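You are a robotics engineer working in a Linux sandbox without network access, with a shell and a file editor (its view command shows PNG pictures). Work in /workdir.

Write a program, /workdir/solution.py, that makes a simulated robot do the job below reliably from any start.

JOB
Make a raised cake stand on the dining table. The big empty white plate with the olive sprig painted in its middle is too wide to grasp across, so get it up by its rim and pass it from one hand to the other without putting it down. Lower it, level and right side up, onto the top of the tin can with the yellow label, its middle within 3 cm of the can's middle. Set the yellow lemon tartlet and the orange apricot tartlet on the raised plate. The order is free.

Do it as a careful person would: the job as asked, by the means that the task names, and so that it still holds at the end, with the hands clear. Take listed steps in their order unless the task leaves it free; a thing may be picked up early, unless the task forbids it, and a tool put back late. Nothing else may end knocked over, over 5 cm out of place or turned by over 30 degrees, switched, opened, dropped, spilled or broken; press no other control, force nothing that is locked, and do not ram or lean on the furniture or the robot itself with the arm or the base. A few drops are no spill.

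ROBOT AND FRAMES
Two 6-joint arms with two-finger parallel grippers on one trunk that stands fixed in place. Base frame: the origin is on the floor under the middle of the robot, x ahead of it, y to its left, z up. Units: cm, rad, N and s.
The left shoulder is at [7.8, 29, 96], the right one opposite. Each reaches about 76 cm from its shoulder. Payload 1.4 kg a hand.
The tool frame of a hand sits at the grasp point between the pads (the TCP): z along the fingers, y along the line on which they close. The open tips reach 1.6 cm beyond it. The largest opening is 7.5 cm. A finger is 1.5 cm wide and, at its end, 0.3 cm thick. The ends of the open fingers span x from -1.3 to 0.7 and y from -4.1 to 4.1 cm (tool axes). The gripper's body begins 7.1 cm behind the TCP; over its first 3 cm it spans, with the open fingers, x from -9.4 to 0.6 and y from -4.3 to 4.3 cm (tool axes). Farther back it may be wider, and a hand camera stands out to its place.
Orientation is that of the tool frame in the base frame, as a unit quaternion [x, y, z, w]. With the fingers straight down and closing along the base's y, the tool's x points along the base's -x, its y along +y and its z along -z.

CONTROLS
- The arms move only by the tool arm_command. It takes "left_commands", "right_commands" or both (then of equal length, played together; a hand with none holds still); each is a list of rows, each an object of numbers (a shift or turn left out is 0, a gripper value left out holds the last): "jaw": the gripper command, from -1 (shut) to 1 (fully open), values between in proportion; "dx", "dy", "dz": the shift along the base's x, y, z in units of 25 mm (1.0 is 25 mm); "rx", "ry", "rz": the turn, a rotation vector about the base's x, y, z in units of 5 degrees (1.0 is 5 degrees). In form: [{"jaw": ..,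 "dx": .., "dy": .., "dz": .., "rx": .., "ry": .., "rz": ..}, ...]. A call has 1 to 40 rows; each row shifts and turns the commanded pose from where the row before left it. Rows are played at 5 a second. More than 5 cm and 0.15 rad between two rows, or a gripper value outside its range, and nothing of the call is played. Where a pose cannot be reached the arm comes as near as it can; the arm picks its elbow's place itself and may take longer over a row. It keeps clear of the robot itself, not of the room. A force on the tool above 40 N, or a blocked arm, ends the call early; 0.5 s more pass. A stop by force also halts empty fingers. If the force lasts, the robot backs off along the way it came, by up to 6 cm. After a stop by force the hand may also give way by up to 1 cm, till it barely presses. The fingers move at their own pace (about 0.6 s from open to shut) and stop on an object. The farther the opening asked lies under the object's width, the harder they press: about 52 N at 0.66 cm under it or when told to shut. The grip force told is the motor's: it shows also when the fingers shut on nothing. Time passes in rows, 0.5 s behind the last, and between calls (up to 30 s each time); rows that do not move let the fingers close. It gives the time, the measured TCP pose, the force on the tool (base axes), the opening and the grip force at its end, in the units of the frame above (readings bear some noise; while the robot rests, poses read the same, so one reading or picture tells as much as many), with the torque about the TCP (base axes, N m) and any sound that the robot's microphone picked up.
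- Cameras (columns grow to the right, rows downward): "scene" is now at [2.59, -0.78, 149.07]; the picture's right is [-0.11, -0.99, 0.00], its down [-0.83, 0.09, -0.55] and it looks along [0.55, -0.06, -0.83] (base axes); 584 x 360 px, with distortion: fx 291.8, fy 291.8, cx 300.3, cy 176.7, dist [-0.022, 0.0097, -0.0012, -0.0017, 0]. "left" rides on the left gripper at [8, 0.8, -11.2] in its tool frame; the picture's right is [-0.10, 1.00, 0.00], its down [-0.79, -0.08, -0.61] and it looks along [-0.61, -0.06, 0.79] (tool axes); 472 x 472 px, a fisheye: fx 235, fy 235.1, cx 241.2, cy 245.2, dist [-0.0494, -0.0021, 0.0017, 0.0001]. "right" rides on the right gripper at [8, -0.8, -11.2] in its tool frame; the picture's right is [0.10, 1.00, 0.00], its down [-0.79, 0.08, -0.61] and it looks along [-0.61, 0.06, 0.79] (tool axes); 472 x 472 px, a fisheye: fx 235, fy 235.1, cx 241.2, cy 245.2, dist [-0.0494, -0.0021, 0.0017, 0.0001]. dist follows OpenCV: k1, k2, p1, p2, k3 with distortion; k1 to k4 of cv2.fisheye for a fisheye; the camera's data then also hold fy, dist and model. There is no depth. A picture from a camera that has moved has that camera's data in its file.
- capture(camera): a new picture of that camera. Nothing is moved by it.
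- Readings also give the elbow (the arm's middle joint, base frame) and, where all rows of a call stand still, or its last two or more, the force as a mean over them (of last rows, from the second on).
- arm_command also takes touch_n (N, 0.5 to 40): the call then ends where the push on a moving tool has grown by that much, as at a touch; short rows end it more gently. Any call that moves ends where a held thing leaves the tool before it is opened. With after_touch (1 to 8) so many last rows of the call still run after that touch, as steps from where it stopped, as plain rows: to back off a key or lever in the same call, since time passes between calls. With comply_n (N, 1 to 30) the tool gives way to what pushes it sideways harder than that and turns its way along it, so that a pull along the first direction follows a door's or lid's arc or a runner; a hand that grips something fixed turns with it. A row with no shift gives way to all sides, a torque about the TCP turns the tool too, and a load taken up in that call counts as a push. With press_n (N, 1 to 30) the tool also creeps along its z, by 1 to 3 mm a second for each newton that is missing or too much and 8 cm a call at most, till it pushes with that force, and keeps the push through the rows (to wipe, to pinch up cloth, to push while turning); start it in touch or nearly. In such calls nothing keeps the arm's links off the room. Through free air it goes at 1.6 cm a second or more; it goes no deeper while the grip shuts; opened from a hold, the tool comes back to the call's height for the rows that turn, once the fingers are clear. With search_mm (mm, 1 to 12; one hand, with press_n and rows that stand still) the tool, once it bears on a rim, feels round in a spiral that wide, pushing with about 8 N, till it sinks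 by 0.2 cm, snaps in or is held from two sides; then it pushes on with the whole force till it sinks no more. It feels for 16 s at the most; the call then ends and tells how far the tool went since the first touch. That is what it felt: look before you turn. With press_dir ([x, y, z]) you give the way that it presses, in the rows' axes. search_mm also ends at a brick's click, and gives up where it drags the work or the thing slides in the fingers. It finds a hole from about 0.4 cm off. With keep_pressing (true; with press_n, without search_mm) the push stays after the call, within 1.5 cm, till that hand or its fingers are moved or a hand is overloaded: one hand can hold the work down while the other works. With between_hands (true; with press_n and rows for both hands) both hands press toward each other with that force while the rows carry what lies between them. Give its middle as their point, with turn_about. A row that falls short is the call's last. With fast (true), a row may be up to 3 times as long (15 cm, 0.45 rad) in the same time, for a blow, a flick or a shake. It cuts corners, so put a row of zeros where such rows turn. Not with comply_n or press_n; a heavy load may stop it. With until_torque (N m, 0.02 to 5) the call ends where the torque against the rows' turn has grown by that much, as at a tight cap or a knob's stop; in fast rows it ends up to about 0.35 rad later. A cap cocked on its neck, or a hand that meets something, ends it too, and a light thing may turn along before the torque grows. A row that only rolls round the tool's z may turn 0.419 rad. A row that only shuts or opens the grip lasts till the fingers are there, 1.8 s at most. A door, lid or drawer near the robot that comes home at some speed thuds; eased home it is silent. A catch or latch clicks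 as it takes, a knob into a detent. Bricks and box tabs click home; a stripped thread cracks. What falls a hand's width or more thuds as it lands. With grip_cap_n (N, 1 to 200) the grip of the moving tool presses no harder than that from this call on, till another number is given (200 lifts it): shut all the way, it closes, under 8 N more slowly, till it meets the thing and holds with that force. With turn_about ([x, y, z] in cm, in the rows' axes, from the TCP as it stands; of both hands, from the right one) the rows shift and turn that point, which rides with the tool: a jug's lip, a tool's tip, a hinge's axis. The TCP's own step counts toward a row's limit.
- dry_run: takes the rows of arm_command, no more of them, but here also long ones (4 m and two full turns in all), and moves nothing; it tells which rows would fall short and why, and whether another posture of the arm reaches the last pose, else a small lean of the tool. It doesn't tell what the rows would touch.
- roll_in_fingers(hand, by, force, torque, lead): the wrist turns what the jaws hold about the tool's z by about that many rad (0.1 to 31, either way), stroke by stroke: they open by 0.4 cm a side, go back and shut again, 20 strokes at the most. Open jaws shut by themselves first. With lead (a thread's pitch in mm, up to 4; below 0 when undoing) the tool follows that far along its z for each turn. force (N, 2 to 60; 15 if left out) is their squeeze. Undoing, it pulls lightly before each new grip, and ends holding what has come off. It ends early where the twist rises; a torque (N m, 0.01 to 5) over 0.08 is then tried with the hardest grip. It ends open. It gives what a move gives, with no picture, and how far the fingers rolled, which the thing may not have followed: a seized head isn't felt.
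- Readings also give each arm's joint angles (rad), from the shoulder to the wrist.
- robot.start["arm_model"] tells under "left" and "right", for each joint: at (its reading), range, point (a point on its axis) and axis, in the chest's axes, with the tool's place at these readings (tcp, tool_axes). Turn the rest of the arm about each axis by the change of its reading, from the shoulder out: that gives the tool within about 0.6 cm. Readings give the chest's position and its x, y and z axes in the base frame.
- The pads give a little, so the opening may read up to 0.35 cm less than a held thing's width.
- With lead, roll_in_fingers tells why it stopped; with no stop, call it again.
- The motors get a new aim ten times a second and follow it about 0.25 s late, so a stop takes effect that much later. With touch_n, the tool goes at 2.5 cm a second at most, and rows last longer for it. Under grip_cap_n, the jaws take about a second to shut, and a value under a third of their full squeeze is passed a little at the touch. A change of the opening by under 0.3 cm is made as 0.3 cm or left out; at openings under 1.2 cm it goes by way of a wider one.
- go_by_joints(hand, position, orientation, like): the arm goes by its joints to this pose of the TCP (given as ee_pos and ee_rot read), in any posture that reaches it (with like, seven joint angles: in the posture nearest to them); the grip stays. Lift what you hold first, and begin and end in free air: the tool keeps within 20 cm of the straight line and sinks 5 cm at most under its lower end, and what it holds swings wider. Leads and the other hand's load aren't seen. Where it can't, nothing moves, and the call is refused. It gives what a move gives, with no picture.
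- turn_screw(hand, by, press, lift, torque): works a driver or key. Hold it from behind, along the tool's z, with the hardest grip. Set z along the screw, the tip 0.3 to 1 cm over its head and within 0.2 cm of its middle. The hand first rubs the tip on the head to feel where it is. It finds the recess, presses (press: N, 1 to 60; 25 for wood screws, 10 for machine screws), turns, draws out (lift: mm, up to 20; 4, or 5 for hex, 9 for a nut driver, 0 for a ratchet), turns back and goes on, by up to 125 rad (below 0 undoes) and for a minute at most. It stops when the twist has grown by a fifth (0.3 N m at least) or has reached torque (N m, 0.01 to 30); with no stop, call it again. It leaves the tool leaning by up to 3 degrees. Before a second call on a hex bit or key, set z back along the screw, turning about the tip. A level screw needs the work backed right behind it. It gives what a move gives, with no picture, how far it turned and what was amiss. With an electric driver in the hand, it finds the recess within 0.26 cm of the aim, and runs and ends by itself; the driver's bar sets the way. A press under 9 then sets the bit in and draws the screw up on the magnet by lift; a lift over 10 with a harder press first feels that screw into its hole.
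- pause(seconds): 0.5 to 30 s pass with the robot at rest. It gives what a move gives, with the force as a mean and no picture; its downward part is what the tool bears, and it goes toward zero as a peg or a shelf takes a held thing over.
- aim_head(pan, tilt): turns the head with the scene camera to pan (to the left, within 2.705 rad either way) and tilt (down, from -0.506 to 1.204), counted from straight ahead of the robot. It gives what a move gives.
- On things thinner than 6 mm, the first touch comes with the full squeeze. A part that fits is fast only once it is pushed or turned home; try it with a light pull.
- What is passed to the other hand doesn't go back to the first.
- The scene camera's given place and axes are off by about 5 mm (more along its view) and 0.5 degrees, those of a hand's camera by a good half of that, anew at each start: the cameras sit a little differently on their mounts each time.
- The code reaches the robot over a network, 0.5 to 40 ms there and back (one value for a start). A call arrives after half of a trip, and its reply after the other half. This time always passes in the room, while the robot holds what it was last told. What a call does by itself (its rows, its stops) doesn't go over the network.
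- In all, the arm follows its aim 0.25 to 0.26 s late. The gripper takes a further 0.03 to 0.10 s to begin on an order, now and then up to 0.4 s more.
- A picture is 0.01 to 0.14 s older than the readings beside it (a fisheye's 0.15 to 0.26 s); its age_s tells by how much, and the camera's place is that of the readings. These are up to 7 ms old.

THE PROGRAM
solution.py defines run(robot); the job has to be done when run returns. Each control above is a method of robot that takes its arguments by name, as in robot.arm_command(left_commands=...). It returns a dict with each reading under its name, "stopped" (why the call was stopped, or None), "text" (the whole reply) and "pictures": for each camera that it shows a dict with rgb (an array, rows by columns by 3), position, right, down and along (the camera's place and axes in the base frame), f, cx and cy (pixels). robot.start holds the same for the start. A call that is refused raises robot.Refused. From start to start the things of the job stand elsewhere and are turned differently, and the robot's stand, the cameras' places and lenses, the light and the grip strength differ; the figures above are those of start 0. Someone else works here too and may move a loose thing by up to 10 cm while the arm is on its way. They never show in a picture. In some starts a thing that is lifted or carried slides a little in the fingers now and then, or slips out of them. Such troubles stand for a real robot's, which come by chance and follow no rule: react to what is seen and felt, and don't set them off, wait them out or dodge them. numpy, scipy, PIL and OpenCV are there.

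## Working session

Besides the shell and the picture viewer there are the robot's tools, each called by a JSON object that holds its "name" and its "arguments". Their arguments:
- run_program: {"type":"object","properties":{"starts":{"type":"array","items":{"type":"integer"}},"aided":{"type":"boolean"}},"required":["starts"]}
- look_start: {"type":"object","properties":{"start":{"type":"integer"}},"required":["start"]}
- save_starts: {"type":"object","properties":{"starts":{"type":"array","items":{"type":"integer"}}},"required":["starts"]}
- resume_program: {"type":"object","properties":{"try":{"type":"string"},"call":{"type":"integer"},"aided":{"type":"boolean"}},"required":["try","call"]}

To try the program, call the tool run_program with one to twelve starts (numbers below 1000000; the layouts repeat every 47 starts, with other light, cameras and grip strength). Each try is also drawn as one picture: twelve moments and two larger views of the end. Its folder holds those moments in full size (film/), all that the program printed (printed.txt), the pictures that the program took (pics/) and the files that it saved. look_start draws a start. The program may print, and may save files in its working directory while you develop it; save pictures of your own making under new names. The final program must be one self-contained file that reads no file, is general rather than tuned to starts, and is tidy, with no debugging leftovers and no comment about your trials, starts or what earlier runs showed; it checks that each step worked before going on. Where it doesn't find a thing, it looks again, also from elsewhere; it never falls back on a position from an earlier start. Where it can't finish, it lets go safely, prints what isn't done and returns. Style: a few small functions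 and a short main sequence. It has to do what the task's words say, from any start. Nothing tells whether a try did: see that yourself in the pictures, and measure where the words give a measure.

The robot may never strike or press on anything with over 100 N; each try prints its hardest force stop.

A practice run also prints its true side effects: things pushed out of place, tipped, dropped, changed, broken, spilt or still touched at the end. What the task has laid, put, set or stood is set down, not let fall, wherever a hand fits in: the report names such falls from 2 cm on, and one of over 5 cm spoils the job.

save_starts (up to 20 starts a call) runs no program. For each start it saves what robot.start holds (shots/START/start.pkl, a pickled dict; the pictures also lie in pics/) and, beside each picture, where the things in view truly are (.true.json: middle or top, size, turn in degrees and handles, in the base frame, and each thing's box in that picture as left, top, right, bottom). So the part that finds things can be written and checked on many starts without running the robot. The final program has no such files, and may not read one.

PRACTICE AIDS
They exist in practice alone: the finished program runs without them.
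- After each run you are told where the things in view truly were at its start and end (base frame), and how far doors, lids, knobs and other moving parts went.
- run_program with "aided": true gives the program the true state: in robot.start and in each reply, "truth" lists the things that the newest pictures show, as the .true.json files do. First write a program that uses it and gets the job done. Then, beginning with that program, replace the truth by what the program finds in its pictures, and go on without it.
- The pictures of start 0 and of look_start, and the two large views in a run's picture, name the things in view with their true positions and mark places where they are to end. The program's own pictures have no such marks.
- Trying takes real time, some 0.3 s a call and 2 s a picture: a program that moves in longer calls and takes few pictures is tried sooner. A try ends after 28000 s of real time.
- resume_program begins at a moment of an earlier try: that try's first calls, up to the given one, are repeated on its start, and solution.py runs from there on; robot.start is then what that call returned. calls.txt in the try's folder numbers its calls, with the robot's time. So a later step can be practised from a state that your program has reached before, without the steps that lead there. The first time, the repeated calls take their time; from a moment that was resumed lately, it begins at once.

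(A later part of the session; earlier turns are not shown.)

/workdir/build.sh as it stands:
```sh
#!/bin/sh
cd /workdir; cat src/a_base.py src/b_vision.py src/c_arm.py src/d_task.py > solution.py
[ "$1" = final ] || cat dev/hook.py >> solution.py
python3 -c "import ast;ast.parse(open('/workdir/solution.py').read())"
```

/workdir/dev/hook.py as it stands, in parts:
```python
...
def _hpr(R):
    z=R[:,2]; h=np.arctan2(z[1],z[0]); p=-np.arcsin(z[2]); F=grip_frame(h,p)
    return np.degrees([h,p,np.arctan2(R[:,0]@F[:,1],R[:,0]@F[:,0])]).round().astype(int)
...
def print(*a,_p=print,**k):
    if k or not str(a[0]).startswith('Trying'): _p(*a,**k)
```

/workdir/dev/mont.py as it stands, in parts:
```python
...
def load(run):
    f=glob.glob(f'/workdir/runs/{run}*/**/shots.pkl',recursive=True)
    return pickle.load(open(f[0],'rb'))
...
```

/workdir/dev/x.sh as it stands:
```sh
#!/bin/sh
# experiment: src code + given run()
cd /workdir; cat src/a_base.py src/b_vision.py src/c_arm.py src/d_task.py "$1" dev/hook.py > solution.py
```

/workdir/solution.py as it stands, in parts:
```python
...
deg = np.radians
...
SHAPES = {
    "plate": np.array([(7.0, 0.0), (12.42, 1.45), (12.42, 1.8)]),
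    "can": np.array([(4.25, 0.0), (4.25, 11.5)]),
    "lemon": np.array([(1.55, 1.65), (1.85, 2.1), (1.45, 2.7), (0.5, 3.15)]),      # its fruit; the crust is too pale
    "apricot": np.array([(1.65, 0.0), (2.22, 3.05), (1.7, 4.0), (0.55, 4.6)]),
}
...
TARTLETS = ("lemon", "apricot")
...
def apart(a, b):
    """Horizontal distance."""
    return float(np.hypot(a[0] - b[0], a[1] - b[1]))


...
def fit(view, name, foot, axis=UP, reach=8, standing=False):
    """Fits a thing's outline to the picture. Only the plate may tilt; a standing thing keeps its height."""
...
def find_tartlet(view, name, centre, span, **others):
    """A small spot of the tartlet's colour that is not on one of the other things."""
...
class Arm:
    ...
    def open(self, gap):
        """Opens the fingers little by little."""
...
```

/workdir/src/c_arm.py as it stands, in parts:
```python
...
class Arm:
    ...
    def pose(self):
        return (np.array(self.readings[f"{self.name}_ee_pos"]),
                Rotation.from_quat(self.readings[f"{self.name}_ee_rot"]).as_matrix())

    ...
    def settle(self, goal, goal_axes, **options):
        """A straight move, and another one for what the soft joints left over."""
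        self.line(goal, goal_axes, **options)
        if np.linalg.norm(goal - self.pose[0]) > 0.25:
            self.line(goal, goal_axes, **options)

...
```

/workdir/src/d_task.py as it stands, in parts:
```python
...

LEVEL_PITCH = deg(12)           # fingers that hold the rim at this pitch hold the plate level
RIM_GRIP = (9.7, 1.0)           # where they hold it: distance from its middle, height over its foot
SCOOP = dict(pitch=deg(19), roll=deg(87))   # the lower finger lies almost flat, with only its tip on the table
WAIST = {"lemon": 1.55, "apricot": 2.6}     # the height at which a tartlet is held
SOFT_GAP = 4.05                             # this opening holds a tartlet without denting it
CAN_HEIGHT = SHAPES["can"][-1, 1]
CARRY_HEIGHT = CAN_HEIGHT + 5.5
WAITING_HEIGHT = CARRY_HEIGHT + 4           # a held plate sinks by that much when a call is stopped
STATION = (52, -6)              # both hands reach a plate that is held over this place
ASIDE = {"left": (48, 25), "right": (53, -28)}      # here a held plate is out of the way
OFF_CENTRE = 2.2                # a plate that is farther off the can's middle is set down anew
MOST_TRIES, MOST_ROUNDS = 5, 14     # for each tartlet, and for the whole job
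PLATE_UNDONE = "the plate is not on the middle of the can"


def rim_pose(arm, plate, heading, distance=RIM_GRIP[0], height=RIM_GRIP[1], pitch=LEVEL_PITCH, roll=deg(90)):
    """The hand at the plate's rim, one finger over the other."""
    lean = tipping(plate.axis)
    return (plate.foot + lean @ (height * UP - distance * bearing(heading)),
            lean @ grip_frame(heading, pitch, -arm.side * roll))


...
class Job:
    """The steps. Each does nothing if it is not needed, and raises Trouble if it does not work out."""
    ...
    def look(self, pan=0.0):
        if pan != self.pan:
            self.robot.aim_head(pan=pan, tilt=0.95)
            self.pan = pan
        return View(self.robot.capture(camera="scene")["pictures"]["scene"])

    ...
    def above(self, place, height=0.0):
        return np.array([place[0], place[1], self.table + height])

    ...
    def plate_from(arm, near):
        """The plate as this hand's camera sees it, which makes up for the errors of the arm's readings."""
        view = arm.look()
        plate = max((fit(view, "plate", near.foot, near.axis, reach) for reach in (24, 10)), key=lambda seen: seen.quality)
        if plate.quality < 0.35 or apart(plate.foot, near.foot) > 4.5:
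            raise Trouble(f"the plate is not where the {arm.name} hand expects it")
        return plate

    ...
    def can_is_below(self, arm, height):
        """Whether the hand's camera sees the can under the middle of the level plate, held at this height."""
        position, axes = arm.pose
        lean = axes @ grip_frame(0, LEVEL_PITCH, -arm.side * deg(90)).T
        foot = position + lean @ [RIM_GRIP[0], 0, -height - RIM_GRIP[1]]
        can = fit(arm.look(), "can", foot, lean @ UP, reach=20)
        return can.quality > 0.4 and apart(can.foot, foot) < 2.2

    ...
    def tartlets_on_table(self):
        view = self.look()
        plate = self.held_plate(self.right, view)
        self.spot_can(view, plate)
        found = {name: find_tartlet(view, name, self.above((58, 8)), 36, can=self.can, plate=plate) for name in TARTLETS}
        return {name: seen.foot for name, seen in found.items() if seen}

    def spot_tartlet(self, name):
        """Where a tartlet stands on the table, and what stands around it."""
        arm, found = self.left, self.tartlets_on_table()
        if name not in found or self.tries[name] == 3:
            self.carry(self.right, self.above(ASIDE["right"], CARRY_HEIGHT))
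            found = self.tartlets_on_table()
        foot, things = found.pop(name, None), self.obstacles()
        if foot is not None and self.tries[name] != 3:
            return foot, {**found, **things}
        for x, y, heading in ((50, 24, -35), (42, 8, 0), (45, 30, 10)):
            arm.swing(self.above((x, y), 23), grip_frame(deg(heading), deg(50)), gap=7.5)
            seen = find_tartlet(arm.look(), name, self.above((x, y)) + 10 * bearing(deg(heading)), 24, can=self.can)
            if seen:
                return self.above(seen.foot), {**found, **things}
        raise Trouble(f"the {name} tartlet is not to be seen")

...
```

```bash
cd /workdir && python3 - <<'E'
def sub(f,a,b):
    s=open(f).read(); assert s.count(a)==1,(f,a,s.count(a)); open(f,'w').write(s.replace(a,b))
f='src/d_task.py'; s=open(f).read()
i=s.index('LEVEL_PITCH = '); j=s.index('\n\ndef rim_pose')
s=s[:i]+'''LEVEL_PITCH = deg(12)                           # fingers that hold the rim at this pitch hold the plate level
RIM_GRIP = (9.7, 1.0)                           # where they hold it: distance from its middle, height over its foot
SCOOP = dict(pitch=deg(19), roll=deg(87))       # the lower finger lies almost flat, with only its tip on the table
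WAIST = {"lemon": 1.55, "apricot": 2.6}         # the height at which a tartlet is held
SOFT_GAP = 4.05                                 # this opening holds a tartlet without denting it
CAN_HEIGHT = SHAPES["can"][-1, 1]
CARRY_HEIGHT = CAN_HEIGHT + 5.5
WAITING_HEIGHT = CARRY_HEIGHT + 4               # a held plate sinks by that much when a call is stopped
STATION = (52, -6)                              # both hands reach a plate that is held over this place
ASIDE = {"left": (48, 25), "right": (53, -28)}  # here a held plate is out of the way
OFF_CENTRE = 2.2                                # the plate's middle has to be this near to the can's
MOST_TRIES, MOST_ROUNDS = 5, 14                 # for each tartlet, and for the whole job
PLATE_UNDONE = "the plate is not on the middle of the can"
'''+s[j:]
open(f,'w').write(s)
sub(f,'apart(can.foot, foot) < 2.2','apart(can.foot, foot) < OFF_CENTRE')
sub(f,'''        plate = max((fit(view, "plate", near.foot, near.axis, reach) for reach in (24, 10)), key=lambda seen: seen.quality)
''','''        fits = [fit(view, "plate", near.foot, near.axis, reach) for reach in (24, 10)]
        plate = max(fits, key=lambda seen: seen.quality)
''')
sub(f,'''        found = {name: find_tartlet(view, name, self.above((58, 8)), 36, can=self.can, plate=plate) for name in TARTLETS}
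        return {name: seen.foot for name, seen in found.items() if seen}
''','''        found = [find_tartlet(view, name, self.above((58, 8)), 36, can=self.can, plate=plate) for name in TARTLETS]
        return {name: seen.foot for name, seen in zip(TARTLETS, found) if seen}
''')
sub(f,'''        """Where a tartlet stands on the table, and what stands around it."""
        arm, found = self.left, self.tartlets_on_table()
        if name not in found or self.tries[name] == 3:
''','''        """Where a tartlet stands, and what around it. If the head camera fails, the left hand's camera looks."""
        arm, found, doubtful = self.left, self.tartlets_on_table(), self.tries[name] == 3
        if name not in found or doubtful:
''')
sub(f,'if foot is not None and self.tries[name] != 3:','if foot is not None and not doubtful:')
E
./build.sh final; awk 'length>120{print FILENAME": "FNR": "length}' solution.py; grep -n "truth\|open(\|pickle" solution.py; md5sum solution.py; cp solution.py dev/final1.py
```

```text
426:    def open(self, gap):
847:                arm.open(5.8)
849:                arm.open(3 if position[2] < self.table + 6 else 5)
629eeaddcf9e4bd1c0309d42c7c70e01  solution.py
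```

{"name": "run_program", "arguments": {"starts": [1001,1005,1007,1009,1010,1013,1017,1019,1021,1023,1024,1025]}}

```text
start 1001: the program ran to its end; ended at 228 s after 151 calls; force stops 0; side effects: none; picture: runs/048_start1001/film.png
truly, at the start (base frame, cm): dinner plate middle [62.7, -37.8, 77.4], turned 171.0 degrees; can of fruit middle [72.5, -12.1, 82.2], turned -53.0 degrees; lemon tartlet middle [51.4, 5.4, 78.1], turned 80.0 degrees; apricot tartlet middle [72.4, 23.6, 78.8], turned -107.0 degrees
truly, at the end (base frame, cm): dinner plate middle [72.4, -11.9, 88.9], turned -153.0 degrees; can of fruit middle [72.5, -12.1, 82.2], turned -53.0 degrees; lemon tartlet middle [72.4, -7.6, 90.5], turned 88.0 degrees; apricot tartlet middle [68.9, -14.2, 91.2], turned -127.0 degrees
Done.

start 1005: the program ran to its end; ended at 242 s after 159 calls; force stops 0; side effects: apricot tartlet broken; picture: runs/048_start1005/film.png
truly, at the start (base frame, cm): dinner plate middle [60.5, -32.7, 77.4], turned 30.0 degrees; can of fruit middle [66.2, 2.0, 82.2], turned -41.0 degrees; lemon tartlet middle [52.2, 5.3, 78.1], turned -54.0 degrees; apricot tartlet middle [72.1, 21.1, 78.8], turned -107.0 degrees
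truly, at the end (base frame, cm): dinner plate middle [65.8, 2.2, 88.9], turned 61.0 degrees; can of fruit middle [66.2, 2.0, 82.2], turned -41.0 degrees; lemon tartlet middle [66.2, 6.7, 90.5], turned -40.0 degrees; apricot tartlet middle [61.8, 0.7, 91.2], turned -128.0 degrees
Trying again: the lemon tartlet is not where it was
Done.

start 1007: the program ran to its end; ended at 207 s after 138 calls; force stops 0; side effects: apricot tartlet broken; picture: runs/048_start1007/film.png
truly, at the start (base frame, cm): dinner plate middle [54.5, -25.8, 77.4], turned 119.0 degrees; can of fruit middle [54.5, 0.8, 82.2], turned -144.0 degrees; lemon tartlet middle [60.3, 22.1, 78.1], turned 114.0 degrees; apricot tartlet middle [73.9, 15.8, 78.8], turned 140.0 degrees
truly, at the end (base frame, cm): dinner plate middle [54.1, 0.8, 88.9], turned 140.0 degrees; can of fruit middle [54.5, 0.8, 82.2], turned -144.0 degrees; lemon tartlet middle [55.1, 4.9, 90.5], turned 84.0 degrees; apricot tartlet middle [49.7, 0.0, 91.2], turned 114.0 degrees
Done.

start 1009: the program ran to its end; ended at 216 s after 147 calls; force stops 0; side effects: none; picture: runs/048_start1009/film.png
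truly, at the start (base frame, cm): dinner plate middle [49.7, -36.0, 77.4], turned -136.0 degrees; can of fruit middle [67.6, -1.4, 82.2], turned 166.0 degrees; lemon tartlet middle [62.0, 15.7, 78.1], turned 117.0 degrees; apricot tartlet middle [49.7, 30.3, 78.8], turned -70.0 degrees
truly, at the end (base frame, cm): dinner plate middle [67.4, -1.3, 88.9], turned -102.0 degrees; can of fruit middle [67.6, -1.4, 82.2], turned 166.0 degrees; lemon tartlet middle [68.0, 3.3, 90.5], turned 103.0 degrees; apricot tartlet middle [63.3, -2.5, 91.2], turned -100.0 degrees
Done.

start 1010: the program ran to its end; ended at 209 s after 138 calls; force stops 0; side effects: none; picture: runs/048_start1010/film.png
truly, at the start (base frame, cm): dinner plate middle [52.6, -32.8, 77.4], turned 68.0 degrees; can of fruit middle [59.3, 1.1, 82.2], turned 62.0 degrees; lemon tartlet middle [47.6, 6.2, 78.1], turned -50.0 degrees; apricot tartlet middle [68.5, 26.9, 78.8], turned 98.0 degrees
truly, at the end (base frame, cm): dinner plate middle [59.5, 1.3, 88.9], turned 100.0 degrees; can of fruit middle [59.3, 1.1, 82.2], turned 62.0 degrees; lemon tartlet middle [59.3, 6.3, 90.5], turned -40.0 degrees; apricot tartlet middle [55.4, 0.2, 91.2], turned 76.0 degrees
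Done.

start 1013: the program ran to its end; ended at 245 s after 164 calls; force stops 0; side effects: none; picture: runs/048_start1013/film.png
truly, at the start (base frame, cm): dinner plate middle [55.2, -25.2, 77.4], turned 60.0 degrees; can of fruit middle [73.0, -15.5, 82.2], turned 34.0 degrees; lemon tartlet middle [50.3, 3.3, 78.1], turned 99.0 degrees; apricot tartlet middle [63.4, 18.1, 78.8], turned 24.0 degrees
truly, at the end (base frame, cm): dinner plate middle [72.7, -15.4, 88.9], turned 111.0 degrees; can of fruit middle [73.0, -15.5, 82.2], turned 34.0 degrees; lemon tartlet middle [71.2, -10.7, 90.5], turned 131.0 degrees; apricot tartlet middle [69.2, -17.9, 91.2], turned 35.0 degrees
Trying again: the lemon tartlet is not where it was
Done.

start 1017: the program ran to its end; ended at 230 s after 156 calls; force stops 0; side effects: none; picture: runs/048_start1017/film.png
truly, at the start (base frame, cm): dinner plate middle [59.2, -38.0, 77.4], turned -106.0 degrees; can of fruit middle [72.5, -15.5, 82.2], turned 70.0 degrees; lemon tartlet middle [49.4, 8.1, 78.1], turned -124.0 degrees; apricot tartlet middle [62.2, 1.7, 78.8], turned 55.0 degrees
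truly, at the end (base frame, cm): dinner plate middle [71.4, -14.9, 88.9], turned -55.0 degrees; can of fruit middle [72.5, -15.5, 82.2], turned 70.0 degrees; lemon tartlet middle [70.7, -10.9, 90.5], turned -111.0 degrees; apricot tartlet middle [68.8, -19.1, 91.2], turned 60.0 degrees
Done.

start 1019: the program ran to its end; ended at 311 s after 210 calls; force stops 0; side effects: apricot tartlet broken; picture: runs/048_start1019/film.png
truly, at the start (base frame, cm): dinner plate middle [49.2, -30.6, 77.4], turned -58.0 degrees; can of fruit middle [71.5, 6.3, 82.2], turned 103.0 degrees; lemon tartlet middle [60.0, 13.1, 78.1], turned 137.0 degrees; apricot tartlet middle [54.8, 29.7, 78.8], turned 83.0 degrees
truly, at the end (base frame, cm): dinner plate middle [71.7, 6.5, 88.9], turned -25.0 degrees; can of fruit middle [71.5, 6.3, 82.2], turned 103.0 degrees; lemon tartlet middle [72.0, 10.7, 90.5], turned 164.0 degrees; apricot tartlet middle [67.8, 4.4, 91.2], turned 58.0 degrees
Trying again: the left arm stopped in row 9 (left hand): the held thing left the tool; the commanded pose is now the measured one
Trying again: the right arm stopped in row 11 (right hand): the held thing left the tool; the commanded pose is now the measured one
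Done.

start 1021: the program ran to its end; ended at 385 s after 269 calls; force stops 0; side effects: apricot tartlet tipped; apricot tartlet was let fall 3 cm into its place; picture: runs/048_start1021/film.png
truly, at the start (base frame, cm): dinner plate middle [53.8, -29.2, 77.4], turned 13.0 degrees; can of fruit middle [72.0, 2.5, 82.2], turned 67.0 degrees; lemon tartlet middle [47.9, 19.3, 78.1], turned -125.0 degrees; apricot tartlet middle [55.9, 18.0, 78.8], turned 179.0 degrees
truly, at the end (base frame, cm): dinner plate middle [71.4, 2.5, 88.9], turned 46.0 degrees; can of fruit middle [72.0, 2.5, 82.2], turned 67.0 degrees; lemon tartlet middle [72.8, 6.9, 90.5], turned -127.0 degrees; apricot tartlet middle [68.7, 4.3, 91.1], turned 160.0 degrees
Trying again: the left arm stopped in row 4 (left hand): the held thing left the tool; the commanded pose is now the measured one
Trying again: the lemon tartlet is not in the hand
Trying again: the plate is not where the left hand expects it
Trying again: the plate is not where the left hand expects it
Trying again: the plate is not where the left hand expects it
Trying again: the left arm stopped in row 7 (left hand): the held thing left the tool; the commanded pose is now the measured one
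Trying again: the apricot tartlet is not to be seen
Trying again: the apricot tartlet is not to be seen
Trying again: the apricot tartlet is not to be seen
Trying again: the apricot tartlet is not to be seen
Not done: the apricot tartlet is not on the raised plate

start 1023: the program ran to its end; ended at 215 s after 150 calls; force stops 0; side effects: none; picture: runs/048_start1023/film.png
truly, at the start (base frame, cm): dinner plate middle [52.4, -37.3, 77.4], turned -98.0 degrees; can of fruit middle [72.3, -9.1, 82.2], turned 107.0 degrees; lemon tartlet middle [47.4, -0.1, 78.1], turned -146.0 degrees; apricot tartlet middle [62.9, 26.5, 78.8], turned -27.0 degrees
truly, at the end (base frame, cm): dinner plate middle [72.2, -9.4, 88.9], turned -56.0 degrees; can of fruit middle [72.3, -9.1, 82.2], turned 107.0 degrees; lemon tartlet middle [73.3, -5.2, 90.5], turned -137.0 degrees; apricot tartlet middle [68.2, -10.9, 91.2], turned -53.0 degrees
Done.

start 1024: the program ran to its end; ended at 233 s after 164 calls; force stops 0; side effects: none; picture: runs/048_start1024/film.png
truly, at the start (base frame, cm): dinner plate middle [53.7, -31.2, 77.4], turned 177.0 degrees; can of fruit middle [60.6, 0.0, 82.2], turned -91.0 degrees; lemon tartlet middle [51.4, 17.1, 78.1], turned -11.0 degrees; apricot tartlet middle [73.4, 19.1, 78.8], turned 165.0 degrees
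truly, at the end (base frame, cm): dinner plate middle [60.3, -0.3, 88.9], turned -162.0 degrees; can of fruit middle [60.6, 0.0, 82.2], turned -91.0 degrees; lemon tartlet middle [61.4, 3.0, 90.5], turned -28.0 degrees; apricot tartlet middle [55.8, -3.7, 91.2], turned 136.0 degrees
Done.

start 1025: the program ran to its end; ended at 218 s after 145 calls; force stops 0; side effects: none; picture: runs/048_start1025/film.png
truly, at the start (base frame, cm): dinner plate middle [49.5, -38.0, 77.4], turned -26.0 degrees; can of fruit middle [66.9, -7.5, 82.2], turned -82.0 degrees; lemon tartlet middle [48.8, 22.1, 78.1], turned 63.0 degrees; apricot tartlet middle [67.4, 18.8, 78.8], turned -20.0 degrees
truly, at the end (base frame, cm): dinner plate middle [66.3, -7.2, 88.9], turned 10.0 degrees; can of fruit middle [66.9, -7.5, 82.2], turned -82.0 degrees; lemon tartlet middle [65.8, -2.4, 90.5], turned 53.0 degrees; apricot tartlet middle [62.1, -8.6, 91.2], turned -35.0 degrees
Done.
```

```bash
cd /workdir; ls runs/048_start1007; sed -n 60,100p runs/048_start1007/calls.txt | tr '\n' ';'; ls runs/048_start1007/pics | head -80 | tr '\n' ' '
```

```text
calls.txt
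film
film.png
pics
printed.txt
solution.py
60 84.4 s arm_command;61 86.4 s arm_command;62 93.1 s arm_command;63 93.2 s capture;64 93.2 s capture;65 93.3 s capture;66 93.7 s capture;67 93.8 s capture;68 95.6 s arm_command;69 95.7 s capture;70 102.3 s arm_command;71 104.0 s arm_command;72 105.1 s arm_command;73 105.2 s capture;74 107.0 s arm_command;75 108.1 s arm_command;76 108.2 s capture;77 110.5 s arm_command;78 111.6 s arm_command;79 115.8 s arm_command;80 115.9 s capture;81 117.5 s arm_command;82 117.5 s capture;83 119.0 s arm_command;84 119.0 s capture;85 122.4 s arm_command;86 122.4 s capture;87 126.4 s arm_command;88 126.4 s capture;89 128.0 s arm_command;90 128.1 s capture;91 129.3 s arm_command;92 129.3 s capture;93 129.4 s capture;94 132.4 s arm_command;95 133.5 s arm_command;96 133.5 s capture;97 135.4 s arm_command;98 136.6 s arm_command;99 138.5 s arm_command;100 140.4 s arm_command;000_left.json 000_left.png 000_right.json 000_right.png 000_scene.json 000_scene.png 007_scene.json 007_scene.png 009_right.json 009_right.png 012_right.json 012_right.png 014_right.json 014_right.png 018_right.json 018_right.png 020_right.json 020_right.png 024_scene.json 024_scene.png 026_scene.json 026_scene.png 027_scene.json 027_scene.png 028_scene.json 028_scene.png 029_scene.json 029_scene.png 030_scene.json 030_scene.png 032_scene.json 032_scene.png 037_left.json 037_left.png 039_left.json 039_left.png 046_scene.json 046_scene.png 048_left.json 048_left.png 051_scene.json 051_scene.png 053_scene.json 053_scene.png 055_scene.json 055_scene.png 057_scene.json 057_scene.png 059_scene.json 059_scene.png 060_scene.json 060_scene.png 063_left.json 063_left.png 074_scene.json 074_scene.png 075_scene.json 075_scene.png 076_scene.json 076_scene.png 077_scene.json 077_scene.png 078_scene.json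 078_scene.png 080_scene.json 080_scene.png 085_left.json 085_left.png 089_left.json 089_left.png 094_scene.json 094_scene.png 096_scene.json 096_scene.png 098_scene.json 098_scene.png 100_left.json 100_left.png 103_scene.json 103_scene.png 
```

```bash
cd /workdir && cat > dev/x3.py <<'E'
def run(robot):
    job=Job(robot); arm=job.left
    print(arm.pose[0],_hpr(arm.pose[1]),arm.gap,arm.squeeze,job.readings['left_wrist_force'],job.readings['stopped'])
    job.readings.update(robot.pause(seconds=1)); print(arm.pose[0],arm.gap,arm.squeeze)
    arm.look(); job.look()
E
dev/x.sh dev/x3.py; for s in 1005 1019; do python3 - $s <<'E'
import sys
L=[l.split() for l in open(f'/workdir/runs/048_start{sys.argv[1]}/calls.txt')]
t=0;o=[]
for l in L:
    o.append(f"{l[0]}{l[3][0]}{float(l[1])-t:.1f}" if l[3][0]!='c' else 'c'); t=float(l[1])
print(' '.join(o[60:150]))
E
done
```

```text
61a2.4 c 63a3.4 c 65a3.4 c 67a1.4 c 69a1.4 c c 72a2.7 73a1.3 c 75a1.7 76a1.2 77a1.9 78a1.4 79a2.1 80a2.0 81a6.3 c c c c c 87a1.9 c 89a6.0 90a2.0 91a1.2 c 93a1.9 94a1.1 c 96a2.3 97a1.3 98a3.8 c 100a1.8 c 102a1.5 c 104a3.4 c 106a3.9 c 108a1.6 c 110a1.5 c c 113a3.0 114a1.1 c 116a1.7 117a1.1 118a2.0 119a1.9 120a1.8 121a7.3 c c 124a7.2 c 126a1.7 127a1.1 c 129a1.5 c 131a2.4 132a2.5 133a1.2 134a1.7 c 136a2.7 c 138a2.5 139a2.5 140a2.0 141a6.1 c 143a2.3 c 145a2.3 c c 148a1.4 c c
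61a1.1 c 63a1.9 64a1.1 65a1.9 66a1.9 67a2.0 68a6.9 c c c c 73a2.8 c 75a2.8 c 77a5.8 78a1.7 79a1.2 c 81a1.8 82a1.1 c 84a2.3 85a3.7 86a1.7 c 88a3.4 c 90a2.8 c 92a3.0 93p1.4 c 95a2.3 96a2.7 97a1.9 98a5.1 c 100a4.7 c 102a1.6 c 104a1.5 105a1.1 c 107a2.9 108a1.5 c 110a2.5 c 112a2.0 113a3.1 c 115a3.0 c c 118a1.2 c 120a2.8 c 122a1.4 c c 125a2.7 126a1.1 c 128a1.9 129a1.1 130a1.9 131a2.7 132a2.0 133a6.9 c c c c c 139a1.6 c 141a1.4 c 143a1.2 c 145a5.0 146a1.9 c 148a1.9 149a1.1 c
```

{"name": "resume_program", "arguments": {"try": "048_start1007", "call": 79, "aided": true}}

```text
start 1007: the program ran to its end; ended at 119 s after 4 calls; force stops 0; side effects: apricot tartlet broken; apricot tartlet is still touched; dinner plate is still touched; picture: runs/049_start1007/film.png
truly, at the start (base frame, cm): dinner plate middle [54.5, -25.8, 77.4], turned 119.0 degrees; can of fruit middle [54.5, 0.8, 82.2], turned -144.0 degrees; lemon tartlet middle [60.3, 22.1, 78.1], turned 114.0 degrees; apricot tartlet middle [73.9, 15.8, 78.8], turned 140.0 degrees
truly, at the end (base frame, cm): dinner plate middle [51.6, -7.1, 94.9], turned 135.0 degrees; can of fruit middle [54.5, 0.8, 82.2], turned -144.0 degrees; lemon tartlet middle [53.0, -3.1, 96.2], turned 80.0 degrees; apricot tartlet middle [73.9, 15.4, 78.8], turned 141.0 degrees; flower jug middle [95.1, 34.6, 86.6], turned 130.0 degrees; wire napkin holder middle [83.0, 49.5, 81.1], turned 166.0 degrees; white napkin middle [83.0, 49.4, 77.8], its own corners [[92.3, 55.0, 77.7], [91.7, 55.2, 77.8], [91.7, 54.7, 77.9], [91.8, 54.5, 78.0]], 27% lying open; flower bunch middle [96.9, 32.5, 101.9], turned 180.0 degrees
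[74.3 15.7 78.9] [-11  32   0] 4.01 0.0 [12.3, -1.0, 1.0] stopped in row 5 (left hand): the held thing left the tool; the commanded pose is now the measured one
[74.3 15.8 78.9] 4.03 0.1
```

```bash
cd /workdir && cat > dev/x3.py <<'E'
def run(robot):
    job=Job(robot); arm=job.left; home=job.right.pose
    print(arm.pose[0],_hpr(arm.pose[1]),arm.gap,arm.squeeze,job.readings['left_wrist_force'],job.readings['stopped'])
    arm.look(); job.look()
    def go(aim,n=1,**k):
        r=robot.arm_command(left_commands=[{"jaw": aim/3.75-1}]*n+[{}],**k); job.readings.update(r)
        s=f"{r['left_finger_gap']}/{r['left_grip_force']}"+('S' if r['stopped'] else '')
        if r['stopped']: job.right.settle(*home)
        return s
    for aim in (5.5,5.0,4.7,4.4):
        print(aim,go(aim,1,grip_cap_n=200),go(aim,2),job.readings['left_wrist_force']); arm.look()
E
dev/x.sh dev/x3.py
```

```text
(no output)
```

{"name": "resume_program", "arguments": {"try": "048_start1007", "call": 78, "aided": true}}

```text
start 1007: the program ran to its end; ended at 121 s after 15 calls; force stops 0; side effects: apricot tartlet is still touched; dinner plate is still touched; picture: runs/050_start1007/film.png
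truly, at the start (base frame, cm): dinner plate middle [54.5, -25.8, 77.4], turned 119.0 degrees; can of fruit middle [54.5, 0.8, 82.2], turned -144.0 degrees; lemon tartlet middle [60.3, 22.1, 78.1], turned 114.0 degrees; apricot tartlet middle [73.9, 15.8, 78.8], turned 140.0 degrees
truly, at the end (base frame, cm): dinner plate middle [51.2, -6.4, 98.4], turned 138.0 degrees; can of fruit middle [54.5, 0.8, 82.2], turned -144.0 degrees; lemon tartlet middle [52.3, -2.4, 99.9], turned 82.0 degrees; apricot tartlet middle [73.9, 15.4, 78.8], turned 141.0 degrees; flower jug middle [95.1, 34.6, 86.6], turned 130.0 degrees; wire napkin holder middle [83.0, 49.5, 81.1], turned 166.0 degrees; white napkin middle [83.0, 49.4, 77.8], its own corners [[92.3, 55.0, 77.7], [91.7, 55.2, 77.8], [91.7, 54.7, 77.9], [91.8, 54.5, 78.0]], 27% lying open; flower bunch middle [96.9, 32.5, 101.9], turned 180.0 degrees
[74.3 15.7 78.8] [-12  32   0] 7.49 0.1 [2.2, 0.7, 1.4] None
5.5 5.5/0.2 5.5/0.2 [0.9, 0.7, 1.5]
5.0 4.99/0.0 4.99/0.1 [0.8, -0.6, 0.9]
4.7 4.7/0.0 4.7/0.0 [1.2, 0.4, 1.9]
4.4 4.42/0.2 4.42/0.0 [0.3, 0.5, 0.7]
```

```bash
cd /workdir && python3 - <<'E'
import pickle,cv2,numpy as np
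S=[s for s in pickle.load(open('runs/050_start1007/shots.pkl','rb')) if s['cam']=='left']
cv2.imwrite('dev/v.png',np.hstack([s['pic']['rgb'][150:390,120:360] for s in S])[...,::-1])
def gap(rgb):
    L=rgb[305:322].astype(float).max(2).mean(0); th=(np.percentile(L[150:330],5)+L[235:250].mean())/2
    c=242; l=c; r=c
    while L[l]>th: l-=1
    while L[r]>th: r+=1
    return (r-(th-L[r])/(L[r-1]-L[r]))-(l+(th-L[l])/(L[l+1]-L[l]))
for s in S: print(s['state']['left_finger_gap'],round(gap(s['pic']['rgb']),1),s['pic'].get('age_s'))
print(S[0]['pic'].keys())
E
```

```text
7.49 64.7 0.234
5.5 88.9 0.247
4.99 81.8 0.245
4.7 77.9 0.234
4.42 73.4 0.223
dict_keys(['position', 'right', 'down', 'along', 'f', 'cx', 'cy', 'fy', 'dist', 'model', 'age_s', 'rgb'])
```

View /workdir/dev/v.png

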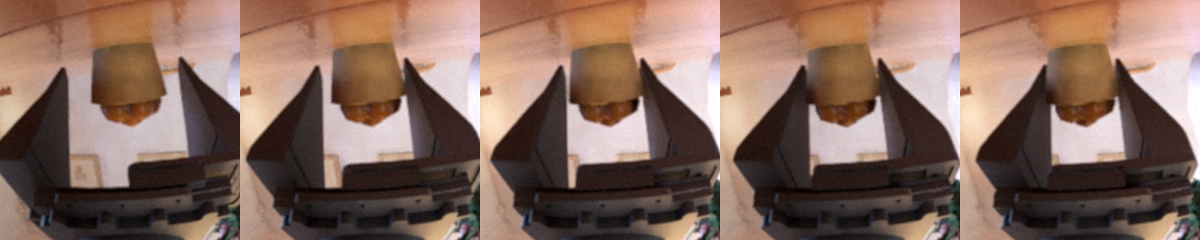

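```bash
cd /workdir && cat > dev/x5.py <<'E'
import time
def pixgap(rgb):
    L=rgb[288:300].astype(float).max(2).mean(0); th=(np.percentile(L[150:330],5)+L[235:250].mean())/2
    l=r=242
    while L[l]>th and l>100: l-=1
    while L[r]>th and r<400: r+=1
    return (r-(th-L[r])/(L[r-1]-L[r]))-(l+(th-L[l])/(L[l+1]-L[l]))
PLAN=[(7.5,4.05,2),(7.5,4.05,2),(7.3,4.05,2),(6.3,4.05,2),(7.5,5.0,2)]
def run(robot):
    job=Job(robot); arm=job.left; home=job.right.pose; R=robot._r
    px=lambda: pixgap(R.capture(camera='left')['pictures']['left']['rgb'])
    def go(aim,row={},tail=[{}],**k):
        r=R.arm_command(left_commands=[{"jaw": aim/3.75-1,**row}]+tail,**k); job.readings.update(r)
        s=f"{r['left_finger_gap']}/{r['left_grip_force']}"+('S' if r['stopped'] else '')
        if r['stopped']: job.right.settle(*home)
        return s
    cal=[]
    for g in (6.5,4.8): go(g,grip_cap_n=200); cal.append((px(),arm.gap))
    k=np.polyfit(*np.array(cal).T,1)
    for n,(pre,aim,cap) in enumerate(PLAN):
        go(pre,{'dz':-0.12},grip_cap_n=200); a=go(aim,{'dz':0.12},[],grip_cap_n=cap); t=job.readings['clock']; S=[]
        for i in range(32):
            S.append(np.polyval(k,px())); time.sleep(0.03)
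        r=R.pause(seconds=0.5)
        print(pre,aim,cap,a,' '.join(f'{s:.2f}' for s in S),f"dt{(r['clock']-t-0.5)/32:.3f}",r['left_finger_gap'],r['left_grip_force'])
E
dev/x.sh dev/x5.py
```

```text
(no output)
```

{"name": "resume_program", "arguments": {"try": "048_start1007", "call": 78}}

```text
start 1007: the program ran to its end; ended at 141 s after 179 calls; force stops 0; side effects: dinner plate is still touched; picture: runs/051_start1007/film.png
truly, at the start (base frame, cm): dinner plate middle [54.5, -25.8, 77.4], turned 119.0 degrees; can of fruit middle [54.5, 0.8, 82.2], turned -144.0 degrees; lemon tartlet middle [60.3, 22.1, 78.1], turned 114.0 degrees; apricot tartlet middle [73.9, 15.8, 78.8], turned 140.0 degrees
truly, at the end (base frame, cm): dinner plate middle [51.2, -6.4, 98.4], turned 138.0 degrees; can of fruit middle [54.5, 0.8, 82.2], turned -144.0 degrees; lemon tartlet middle [52.3, -2.4, 99.9], turned 82.0 degrees; apricot tartlet middle [74.0, 15.4, 78.8], turned 139.0 degrees; flower jug middle [95.1, 34.6, 86.6], turned 130.0 degrees; wire napkin holder middle [83.0, 49.5, 81.1], turned 166.0 degrees; white napkin middle [83.0, 49.4, 77.8], its own corners [[92.3, 55.0, 77.7], [91.7, 55.2, 77.8], [91.7, 54.7, 77.9], [91.8, 54.5, 78.0]], 27% lying open; flower bunch middle [96.9, 32.5, 101.9], turned 180.0 degrees
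7.5 4.05 2 5.71/0.0 6.02 6.02 5.76 5.71 5.71 5.41 5.41 5.41 5.14 5.11 5.11 4.85 4.80 4.80 4.56 4.51 4.51 4.50 4.42 4.33 4.28 4.26 4.26 4.25 4.25 4.23 4.23 4.24 4.17 4.11 4.01 4.10 dt0.081 4.06 1.2
7.5 4.05 2 6.48/0.0 6.77 6.77 6.77 6.47 6.46 6.47 6.19 6.17 6.17 5.88 5.88 5.88 5.58 5.58 5.57 5.29 5.28 5.27 4.97 4.97 4.97 4.68 4.68 4.68 4.38 4.38 4.38 4.20 4.19 4.16 4.10 4.09 dt0.081 4.08 1.4
7.3 4.05 2 4.2/1.3 4.47 4.29 4.24 4.23 4.23 4.20 4.21 4.15 4.07 3.98 3.91 3.88 3.86 3.83 3.83 3.83 3.80 3.80 3.80 4.10 4.11 4.11 4.11 4.11 4.12 4.12 4.11 4.12 4.12 4.06 4.05 4.04 dt0.081 4.06 0.7
6.3 4.05 2 4.2/2.8 4.45 4.30 4.23 4.21 4.20 4.17 4.16 4.16 4.07 3.97 3.90 3.89 3.83 3.82 3.80 3.79 3.79 3.79 3.79 3.79 4.09 4.09 4.09 4.10 4.09 4.10 4.10 4.11 4.10 4.05 4.05 4.04 dt0.084 4.08 0.6
7.5 5.0 2 5.62/0.0 5.91 5.90 5.90 5.62 5.60 5.60 5.53 5.32 5.32 5.23 4.99 4.98 4.99 4.98 4.99 4.98 4.99 4.98 4.99 4.99 4.98 4.99 4.99 4.99 4.99 4.99 4.99 4.99 4.98 4.99 4.99 4.98 dt0.081 4.99 0.1
```

```bash
cd /workdir
python3 - <<'E'
s=open('dev/x5.py').read()
s=s.replace("PLAN=[(7.5,4.05,2),(7.5,4.05,2),(7.3,4.05,2),(6.3,4.05,2),(7.5,5.0,2)]","PLAN=[(4.97,4.17,2)]*4+[(4.97,4.17,3)]*3")
s=s.replace("go(pre,{'dz':-0.12},grip_cap_n=200);","go(7.5,{'dz':-0.12},grip_cap_n=200); b=go(pre);").replace("print(pre,aim,cap,a,","print(b,cap,a,").replace("range(32)","range(24)")
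open('dev/x6.py','w').write(s)
E
dev/x.sh dev/x6.py
```

```text
(no output)
```

{"name": "resume_program", "arguments": {"try": "048_start1007", "call": 78}}

```text
start 1007: the program ran to its end; ended at 171 s after 210 calls; force stops 0; side effects: apricot tartlet is still touched; dinner plate is still touched; picture: runs/052_start1007/film.png
truly, at the start (base frame, cm): dinner plate middle [54.5, -25.8, 77.4], turned 119.0 degrees; can of fruit middle [54.5, 0.8, 82.2], turned -144.0 degrees; lemon tartlet middle [60.3, 22.1, 78.1], turned 114.0 degrees; apricot tartlet middle [73.9, 15.8, 78.8], turned 140.0 degrees
truly, at the end (base frame, cm): dinner plate middle [51.8, -6.6, 97.4], turned 137.0 degrees; can of fruit middle [54.5, 0.8, 82.2], turned -144.0 degrees; lemon tartlet middle [53.0, -2.6, 98.9], turned 81.0 degrees; apricot tartlet middle [73.9, 15.4, 78.8], turned 141.0 degrees; flower jug middle [95.1, 34.6, 86.6], turned 130.0 degrees; wire napkin holder middle [83.0, 49.5, 81.1], turned 166.0 degrees; white napkin middle [83.0, 49.4, 77.8], its own corners [[92.3, 55.0, 77.7], [91.7, 55.2, 77.8], [91.7, 54.7, 77.9], [91.8, 54.5, 78.0]], 27% lying open; flower bunch middle [96.9, 32.5, 101.9], turned 180.0 degrees
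4.99/0.0 2 4.15/0.1S 4.16 4.16 4.16 4.16 4.16 4.16 4.16 4.16 4.17 4.17 4.16 4.16 4.16 4.16 4.16 4.17 4.16 4.16 4.16 4.17 4.17 4.16 4.16 4.16 dt0.066 4.18 0.3
4.97/0.0 2 4.08/0.5 4.09 4.07 4.07 4.07 4.07 4.07 4.07 4.07 4.07 4.07 4.07 4.07 4.07 4.07 4.07 4.07 4.08 4.07 4.07 4.07 4.07 4.07 4.07 4.07 dt0.066 4.08 0.3
4.99/0.0 2 4.1/1.5 4.10 4.10 4.10 4.10 4.10 4.09 4.10 4.10 4.10 4.10 4.10 4.09 4.09 4.10 4.10 4.10 4.10 4.10 4.10 4.09 4.10 4.09 4.09 4.09 dt0.066 4.1 0.6
4.99/0.1 2 4.1/0.9S 4.09 4.09 4.10 4.10 4.10 4.09 4.10 4.09 4.09 4.09 4.10 4.09 4.10 4.09 4.10 4.09 4.09 4.09 4.09 4.10 4.09 4.09 4.09 4.10 dt0.066 4.1 0.5
4.99/0.0 3 4.1/0.4S 4.10 4.09 4.10 4.10 4.09 4.09 4.09 4.10 4.09 4.10 4.10 4.10 4.10 4.10 4.10 4.09 4.10 4.10 4.10 4.10 4.10 4.10 4.10 4.10 dt0.066 4.1 0.7
4.99/0.0 3 4.13/0.7S 4.15 4.15 4.15 4.15 4.15 4.15 4.15 4.15 4.15 4.15 4.15 4.15 4.15 4.15 4.16 4.15 4.15 4.15 4.15 4.15 4.15 4.15 4.15 4.15 dt0.062 4.13 0.7
4.99/0.1 3 4.1/0.8S 4.10 4.10 4.10 4.11 4.11 4.11 4.11 4.11 4.10 4.10 4.11 4.11 4.10 4.10 4.10 4.10 4.10 4.11 4.10 4.10 4.09 4.10 4.10 4.10 dt0.066 4.1 0.8
```

```bash
cd /workdir && cat > dev/calls.py <<'E'
import sys,glob
d=glob.glob(f'/workdir/runs/{sys.argv[1]}')[0]
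L=[l.split() for l in open(d+'/calls.txt')]
P=[p.split('/')[-1][:-4] for p in sorted(glob.glob(d+'/pics/*.png'))][3:]
t=0;o=[];k=0
for l in L:
    if l[3]=='capture': o.append((P[k][:3]+P[k][4].upper()) if k<len(P) else 'c'); k+=1
    else: o.append(f"#{l[0]}{l[3][0] if l[3]!='arm_command' else ':'}{float(l[1])-t:.1f}")
    t=float(l[1])
print(' '.join(o[int(sys.argv[2]):int(sys.argv[3])]))
E
python3 dev/calls.py 048_start1021 30 200; echo; python3 dev/calls.py 048_start1019 0 135
```

```text
#31:1.6 036S #33:1.4 038S #35:6.0 #36:1.7 #37:1.2 043L #39:1.4 #40:1.2 047L #42:2.3 #43:3.9 #44:1.7 052S #46:1.8 #47p1.5 055L #49:2.9 058L #51p1.5 060L #53:1.9 #54:1.8 #55:5.1 066S 067S 068S 069S #60:1.8 071S #62:1.4 073S #64:6.0 #65:1.7 #66:1.2 078L #68:1.4 #69:1.2 082L #71:2.3 #72:1.1 #73:3.7 #74:1.8 088S #76:3.4 090L #78:2.5 093S #80:3.0 095S #82:3.0 097S #84:1.2 099S 100S #87:2.8 102L #89:1.8 #90:1.1 #91:1.9 #92:1.3 #93:2.5 #94:1.7 #95:6.9 112S 113S 114S 115S 116S #101:1.8 118S #103:1.2 120S #105:5.6 #106:2.0 124L #108:1.6 #109:1.2 127L #111:2.2 #112:3.7 #113:1.8 132S #115:3.4 134L #117:2.7 136S #119:1.6 138S #121:1.2 140S 141S #124:2.9 #125:1.2 144L #127p1.8 146L 147L #130:2.4 149S 150S #133:2.9 #134:1.2 153L #136p1.8 155L 156L #139:2.3 158S 159S #142:3.0 #143:1.1 162L #145p1.8 164L 165L #148:2.4 167S 168S #151:2.9 #152:1.2 171L #154:3.4 #155p1.5 174L #157:1.9 #158:1.5 #159:7.2 179S 180S 181S 182S #164:3.0 184S #166:2.8 186S 187S #169:5.0 189L #171:6.4 191L #173:3.8 194L #175p1.6 #176:1.5 #177:4.7 198S 199S 200S 201S 202S #183:4.8 204L #185:6.4 206L #187:3.8 209L #189p1.6 #190:1.5 #191:4.9 213S 214S 215S 216S 217S #197:4.6 219L #199:6.5 221L

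#1p1.5 #2:5.5 #3:1.2 #4:5.9 #5a1.2 008S #7:4.5 010R #9:1.7 #10:1.1 014R #12:1.5 #13:1.1 017R #15:2.7 #16:1.5 021R #18:2.3 023R #20:2.2 #21:3.3 027S #23:3.0 029S #25:1.2 031S 032S 033S 034S 035S #31:1.8 037S #33:5.6 #34:1.7 #35:1.1 042L #37:1.8 #38:1.1 046L #40:2.4 #41:1.1 #42:3.7 #43:1.7 052S #45:2.7 #46p1.5 055L 056L #49:3.1 059S #51:3.0 061S #53:3.4 063S #55:1.4 065S #57:1.3 067S 068S #60:2.8 #61:1.1 071L #63:1.9 #64:1.1 #65:1.9 #66:1.9 #67:2.0 #68:6.9 081S 082S 083S 084S #73:2.8 086S #75:2.8 088S #77:5.8 #78:1.7 #79:1.2 093L #81:1.8 #82:1.1 096L #84:2.3 #85:3.7 #86:1.7 101S #88:3.4 103L #90:2.8 105S #92:3.0 #93p1.4 108L #95:2.3 #96:2.7 #97:1.9 #98:5.1 114S #100:4.7 116R #102:1.6 118R #104:1.5 #105:1.1 122R #107:2.9 #108:1.5 125R #110:2.5 127R #112:2.0 #113:3.1 131S #115:3.0 133S 134L #118:1.2 136S #120:2.8 138S #122:1.4 140S 141S #125:2.7 #126:1.1 144L #128:1.9 #129:1.1 #130:1.9 #131:2.7 #132:2.0 #133:6.9 152S 153S
```

```bash
cd /workdir && cat > dev/pics.py <<'E'
import sys,glob,cv2,numpy as np
ims=[]
for a in sys.argv[1:]:
    run,idx=a.split(':')
    for i in idx.split(','):
        f=glob.glob(f'/workdir/runs/{run}/pics/{int(i):03d}_*.png')[0]; im=cv2.imread(f)
        if 'scene' in f: im=np.pad(im[:,56:528],((56,56),(0,0),(0,0)))
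        cv2.putText(im,f'{run} {i}',(5,18),0,0.55,(255,255,0),1); ims.append(cv2.resize(im,(400,400),interpolation=cv2.INTER_AREA))
n=min(4,len(ims)); ims+=[0*ims[0]]*(-len(ims)%n)
cv2.imwrite('/workdir/dev/v.png',np.vstack([np.hstack(ims[i:i+n]) for i in range(0,len(ims),n)]))
E
python3 dev/pics.py 048_start1019:105,114 048_start1021:134,141,144,171,174,179
```

```text
(no output)
```

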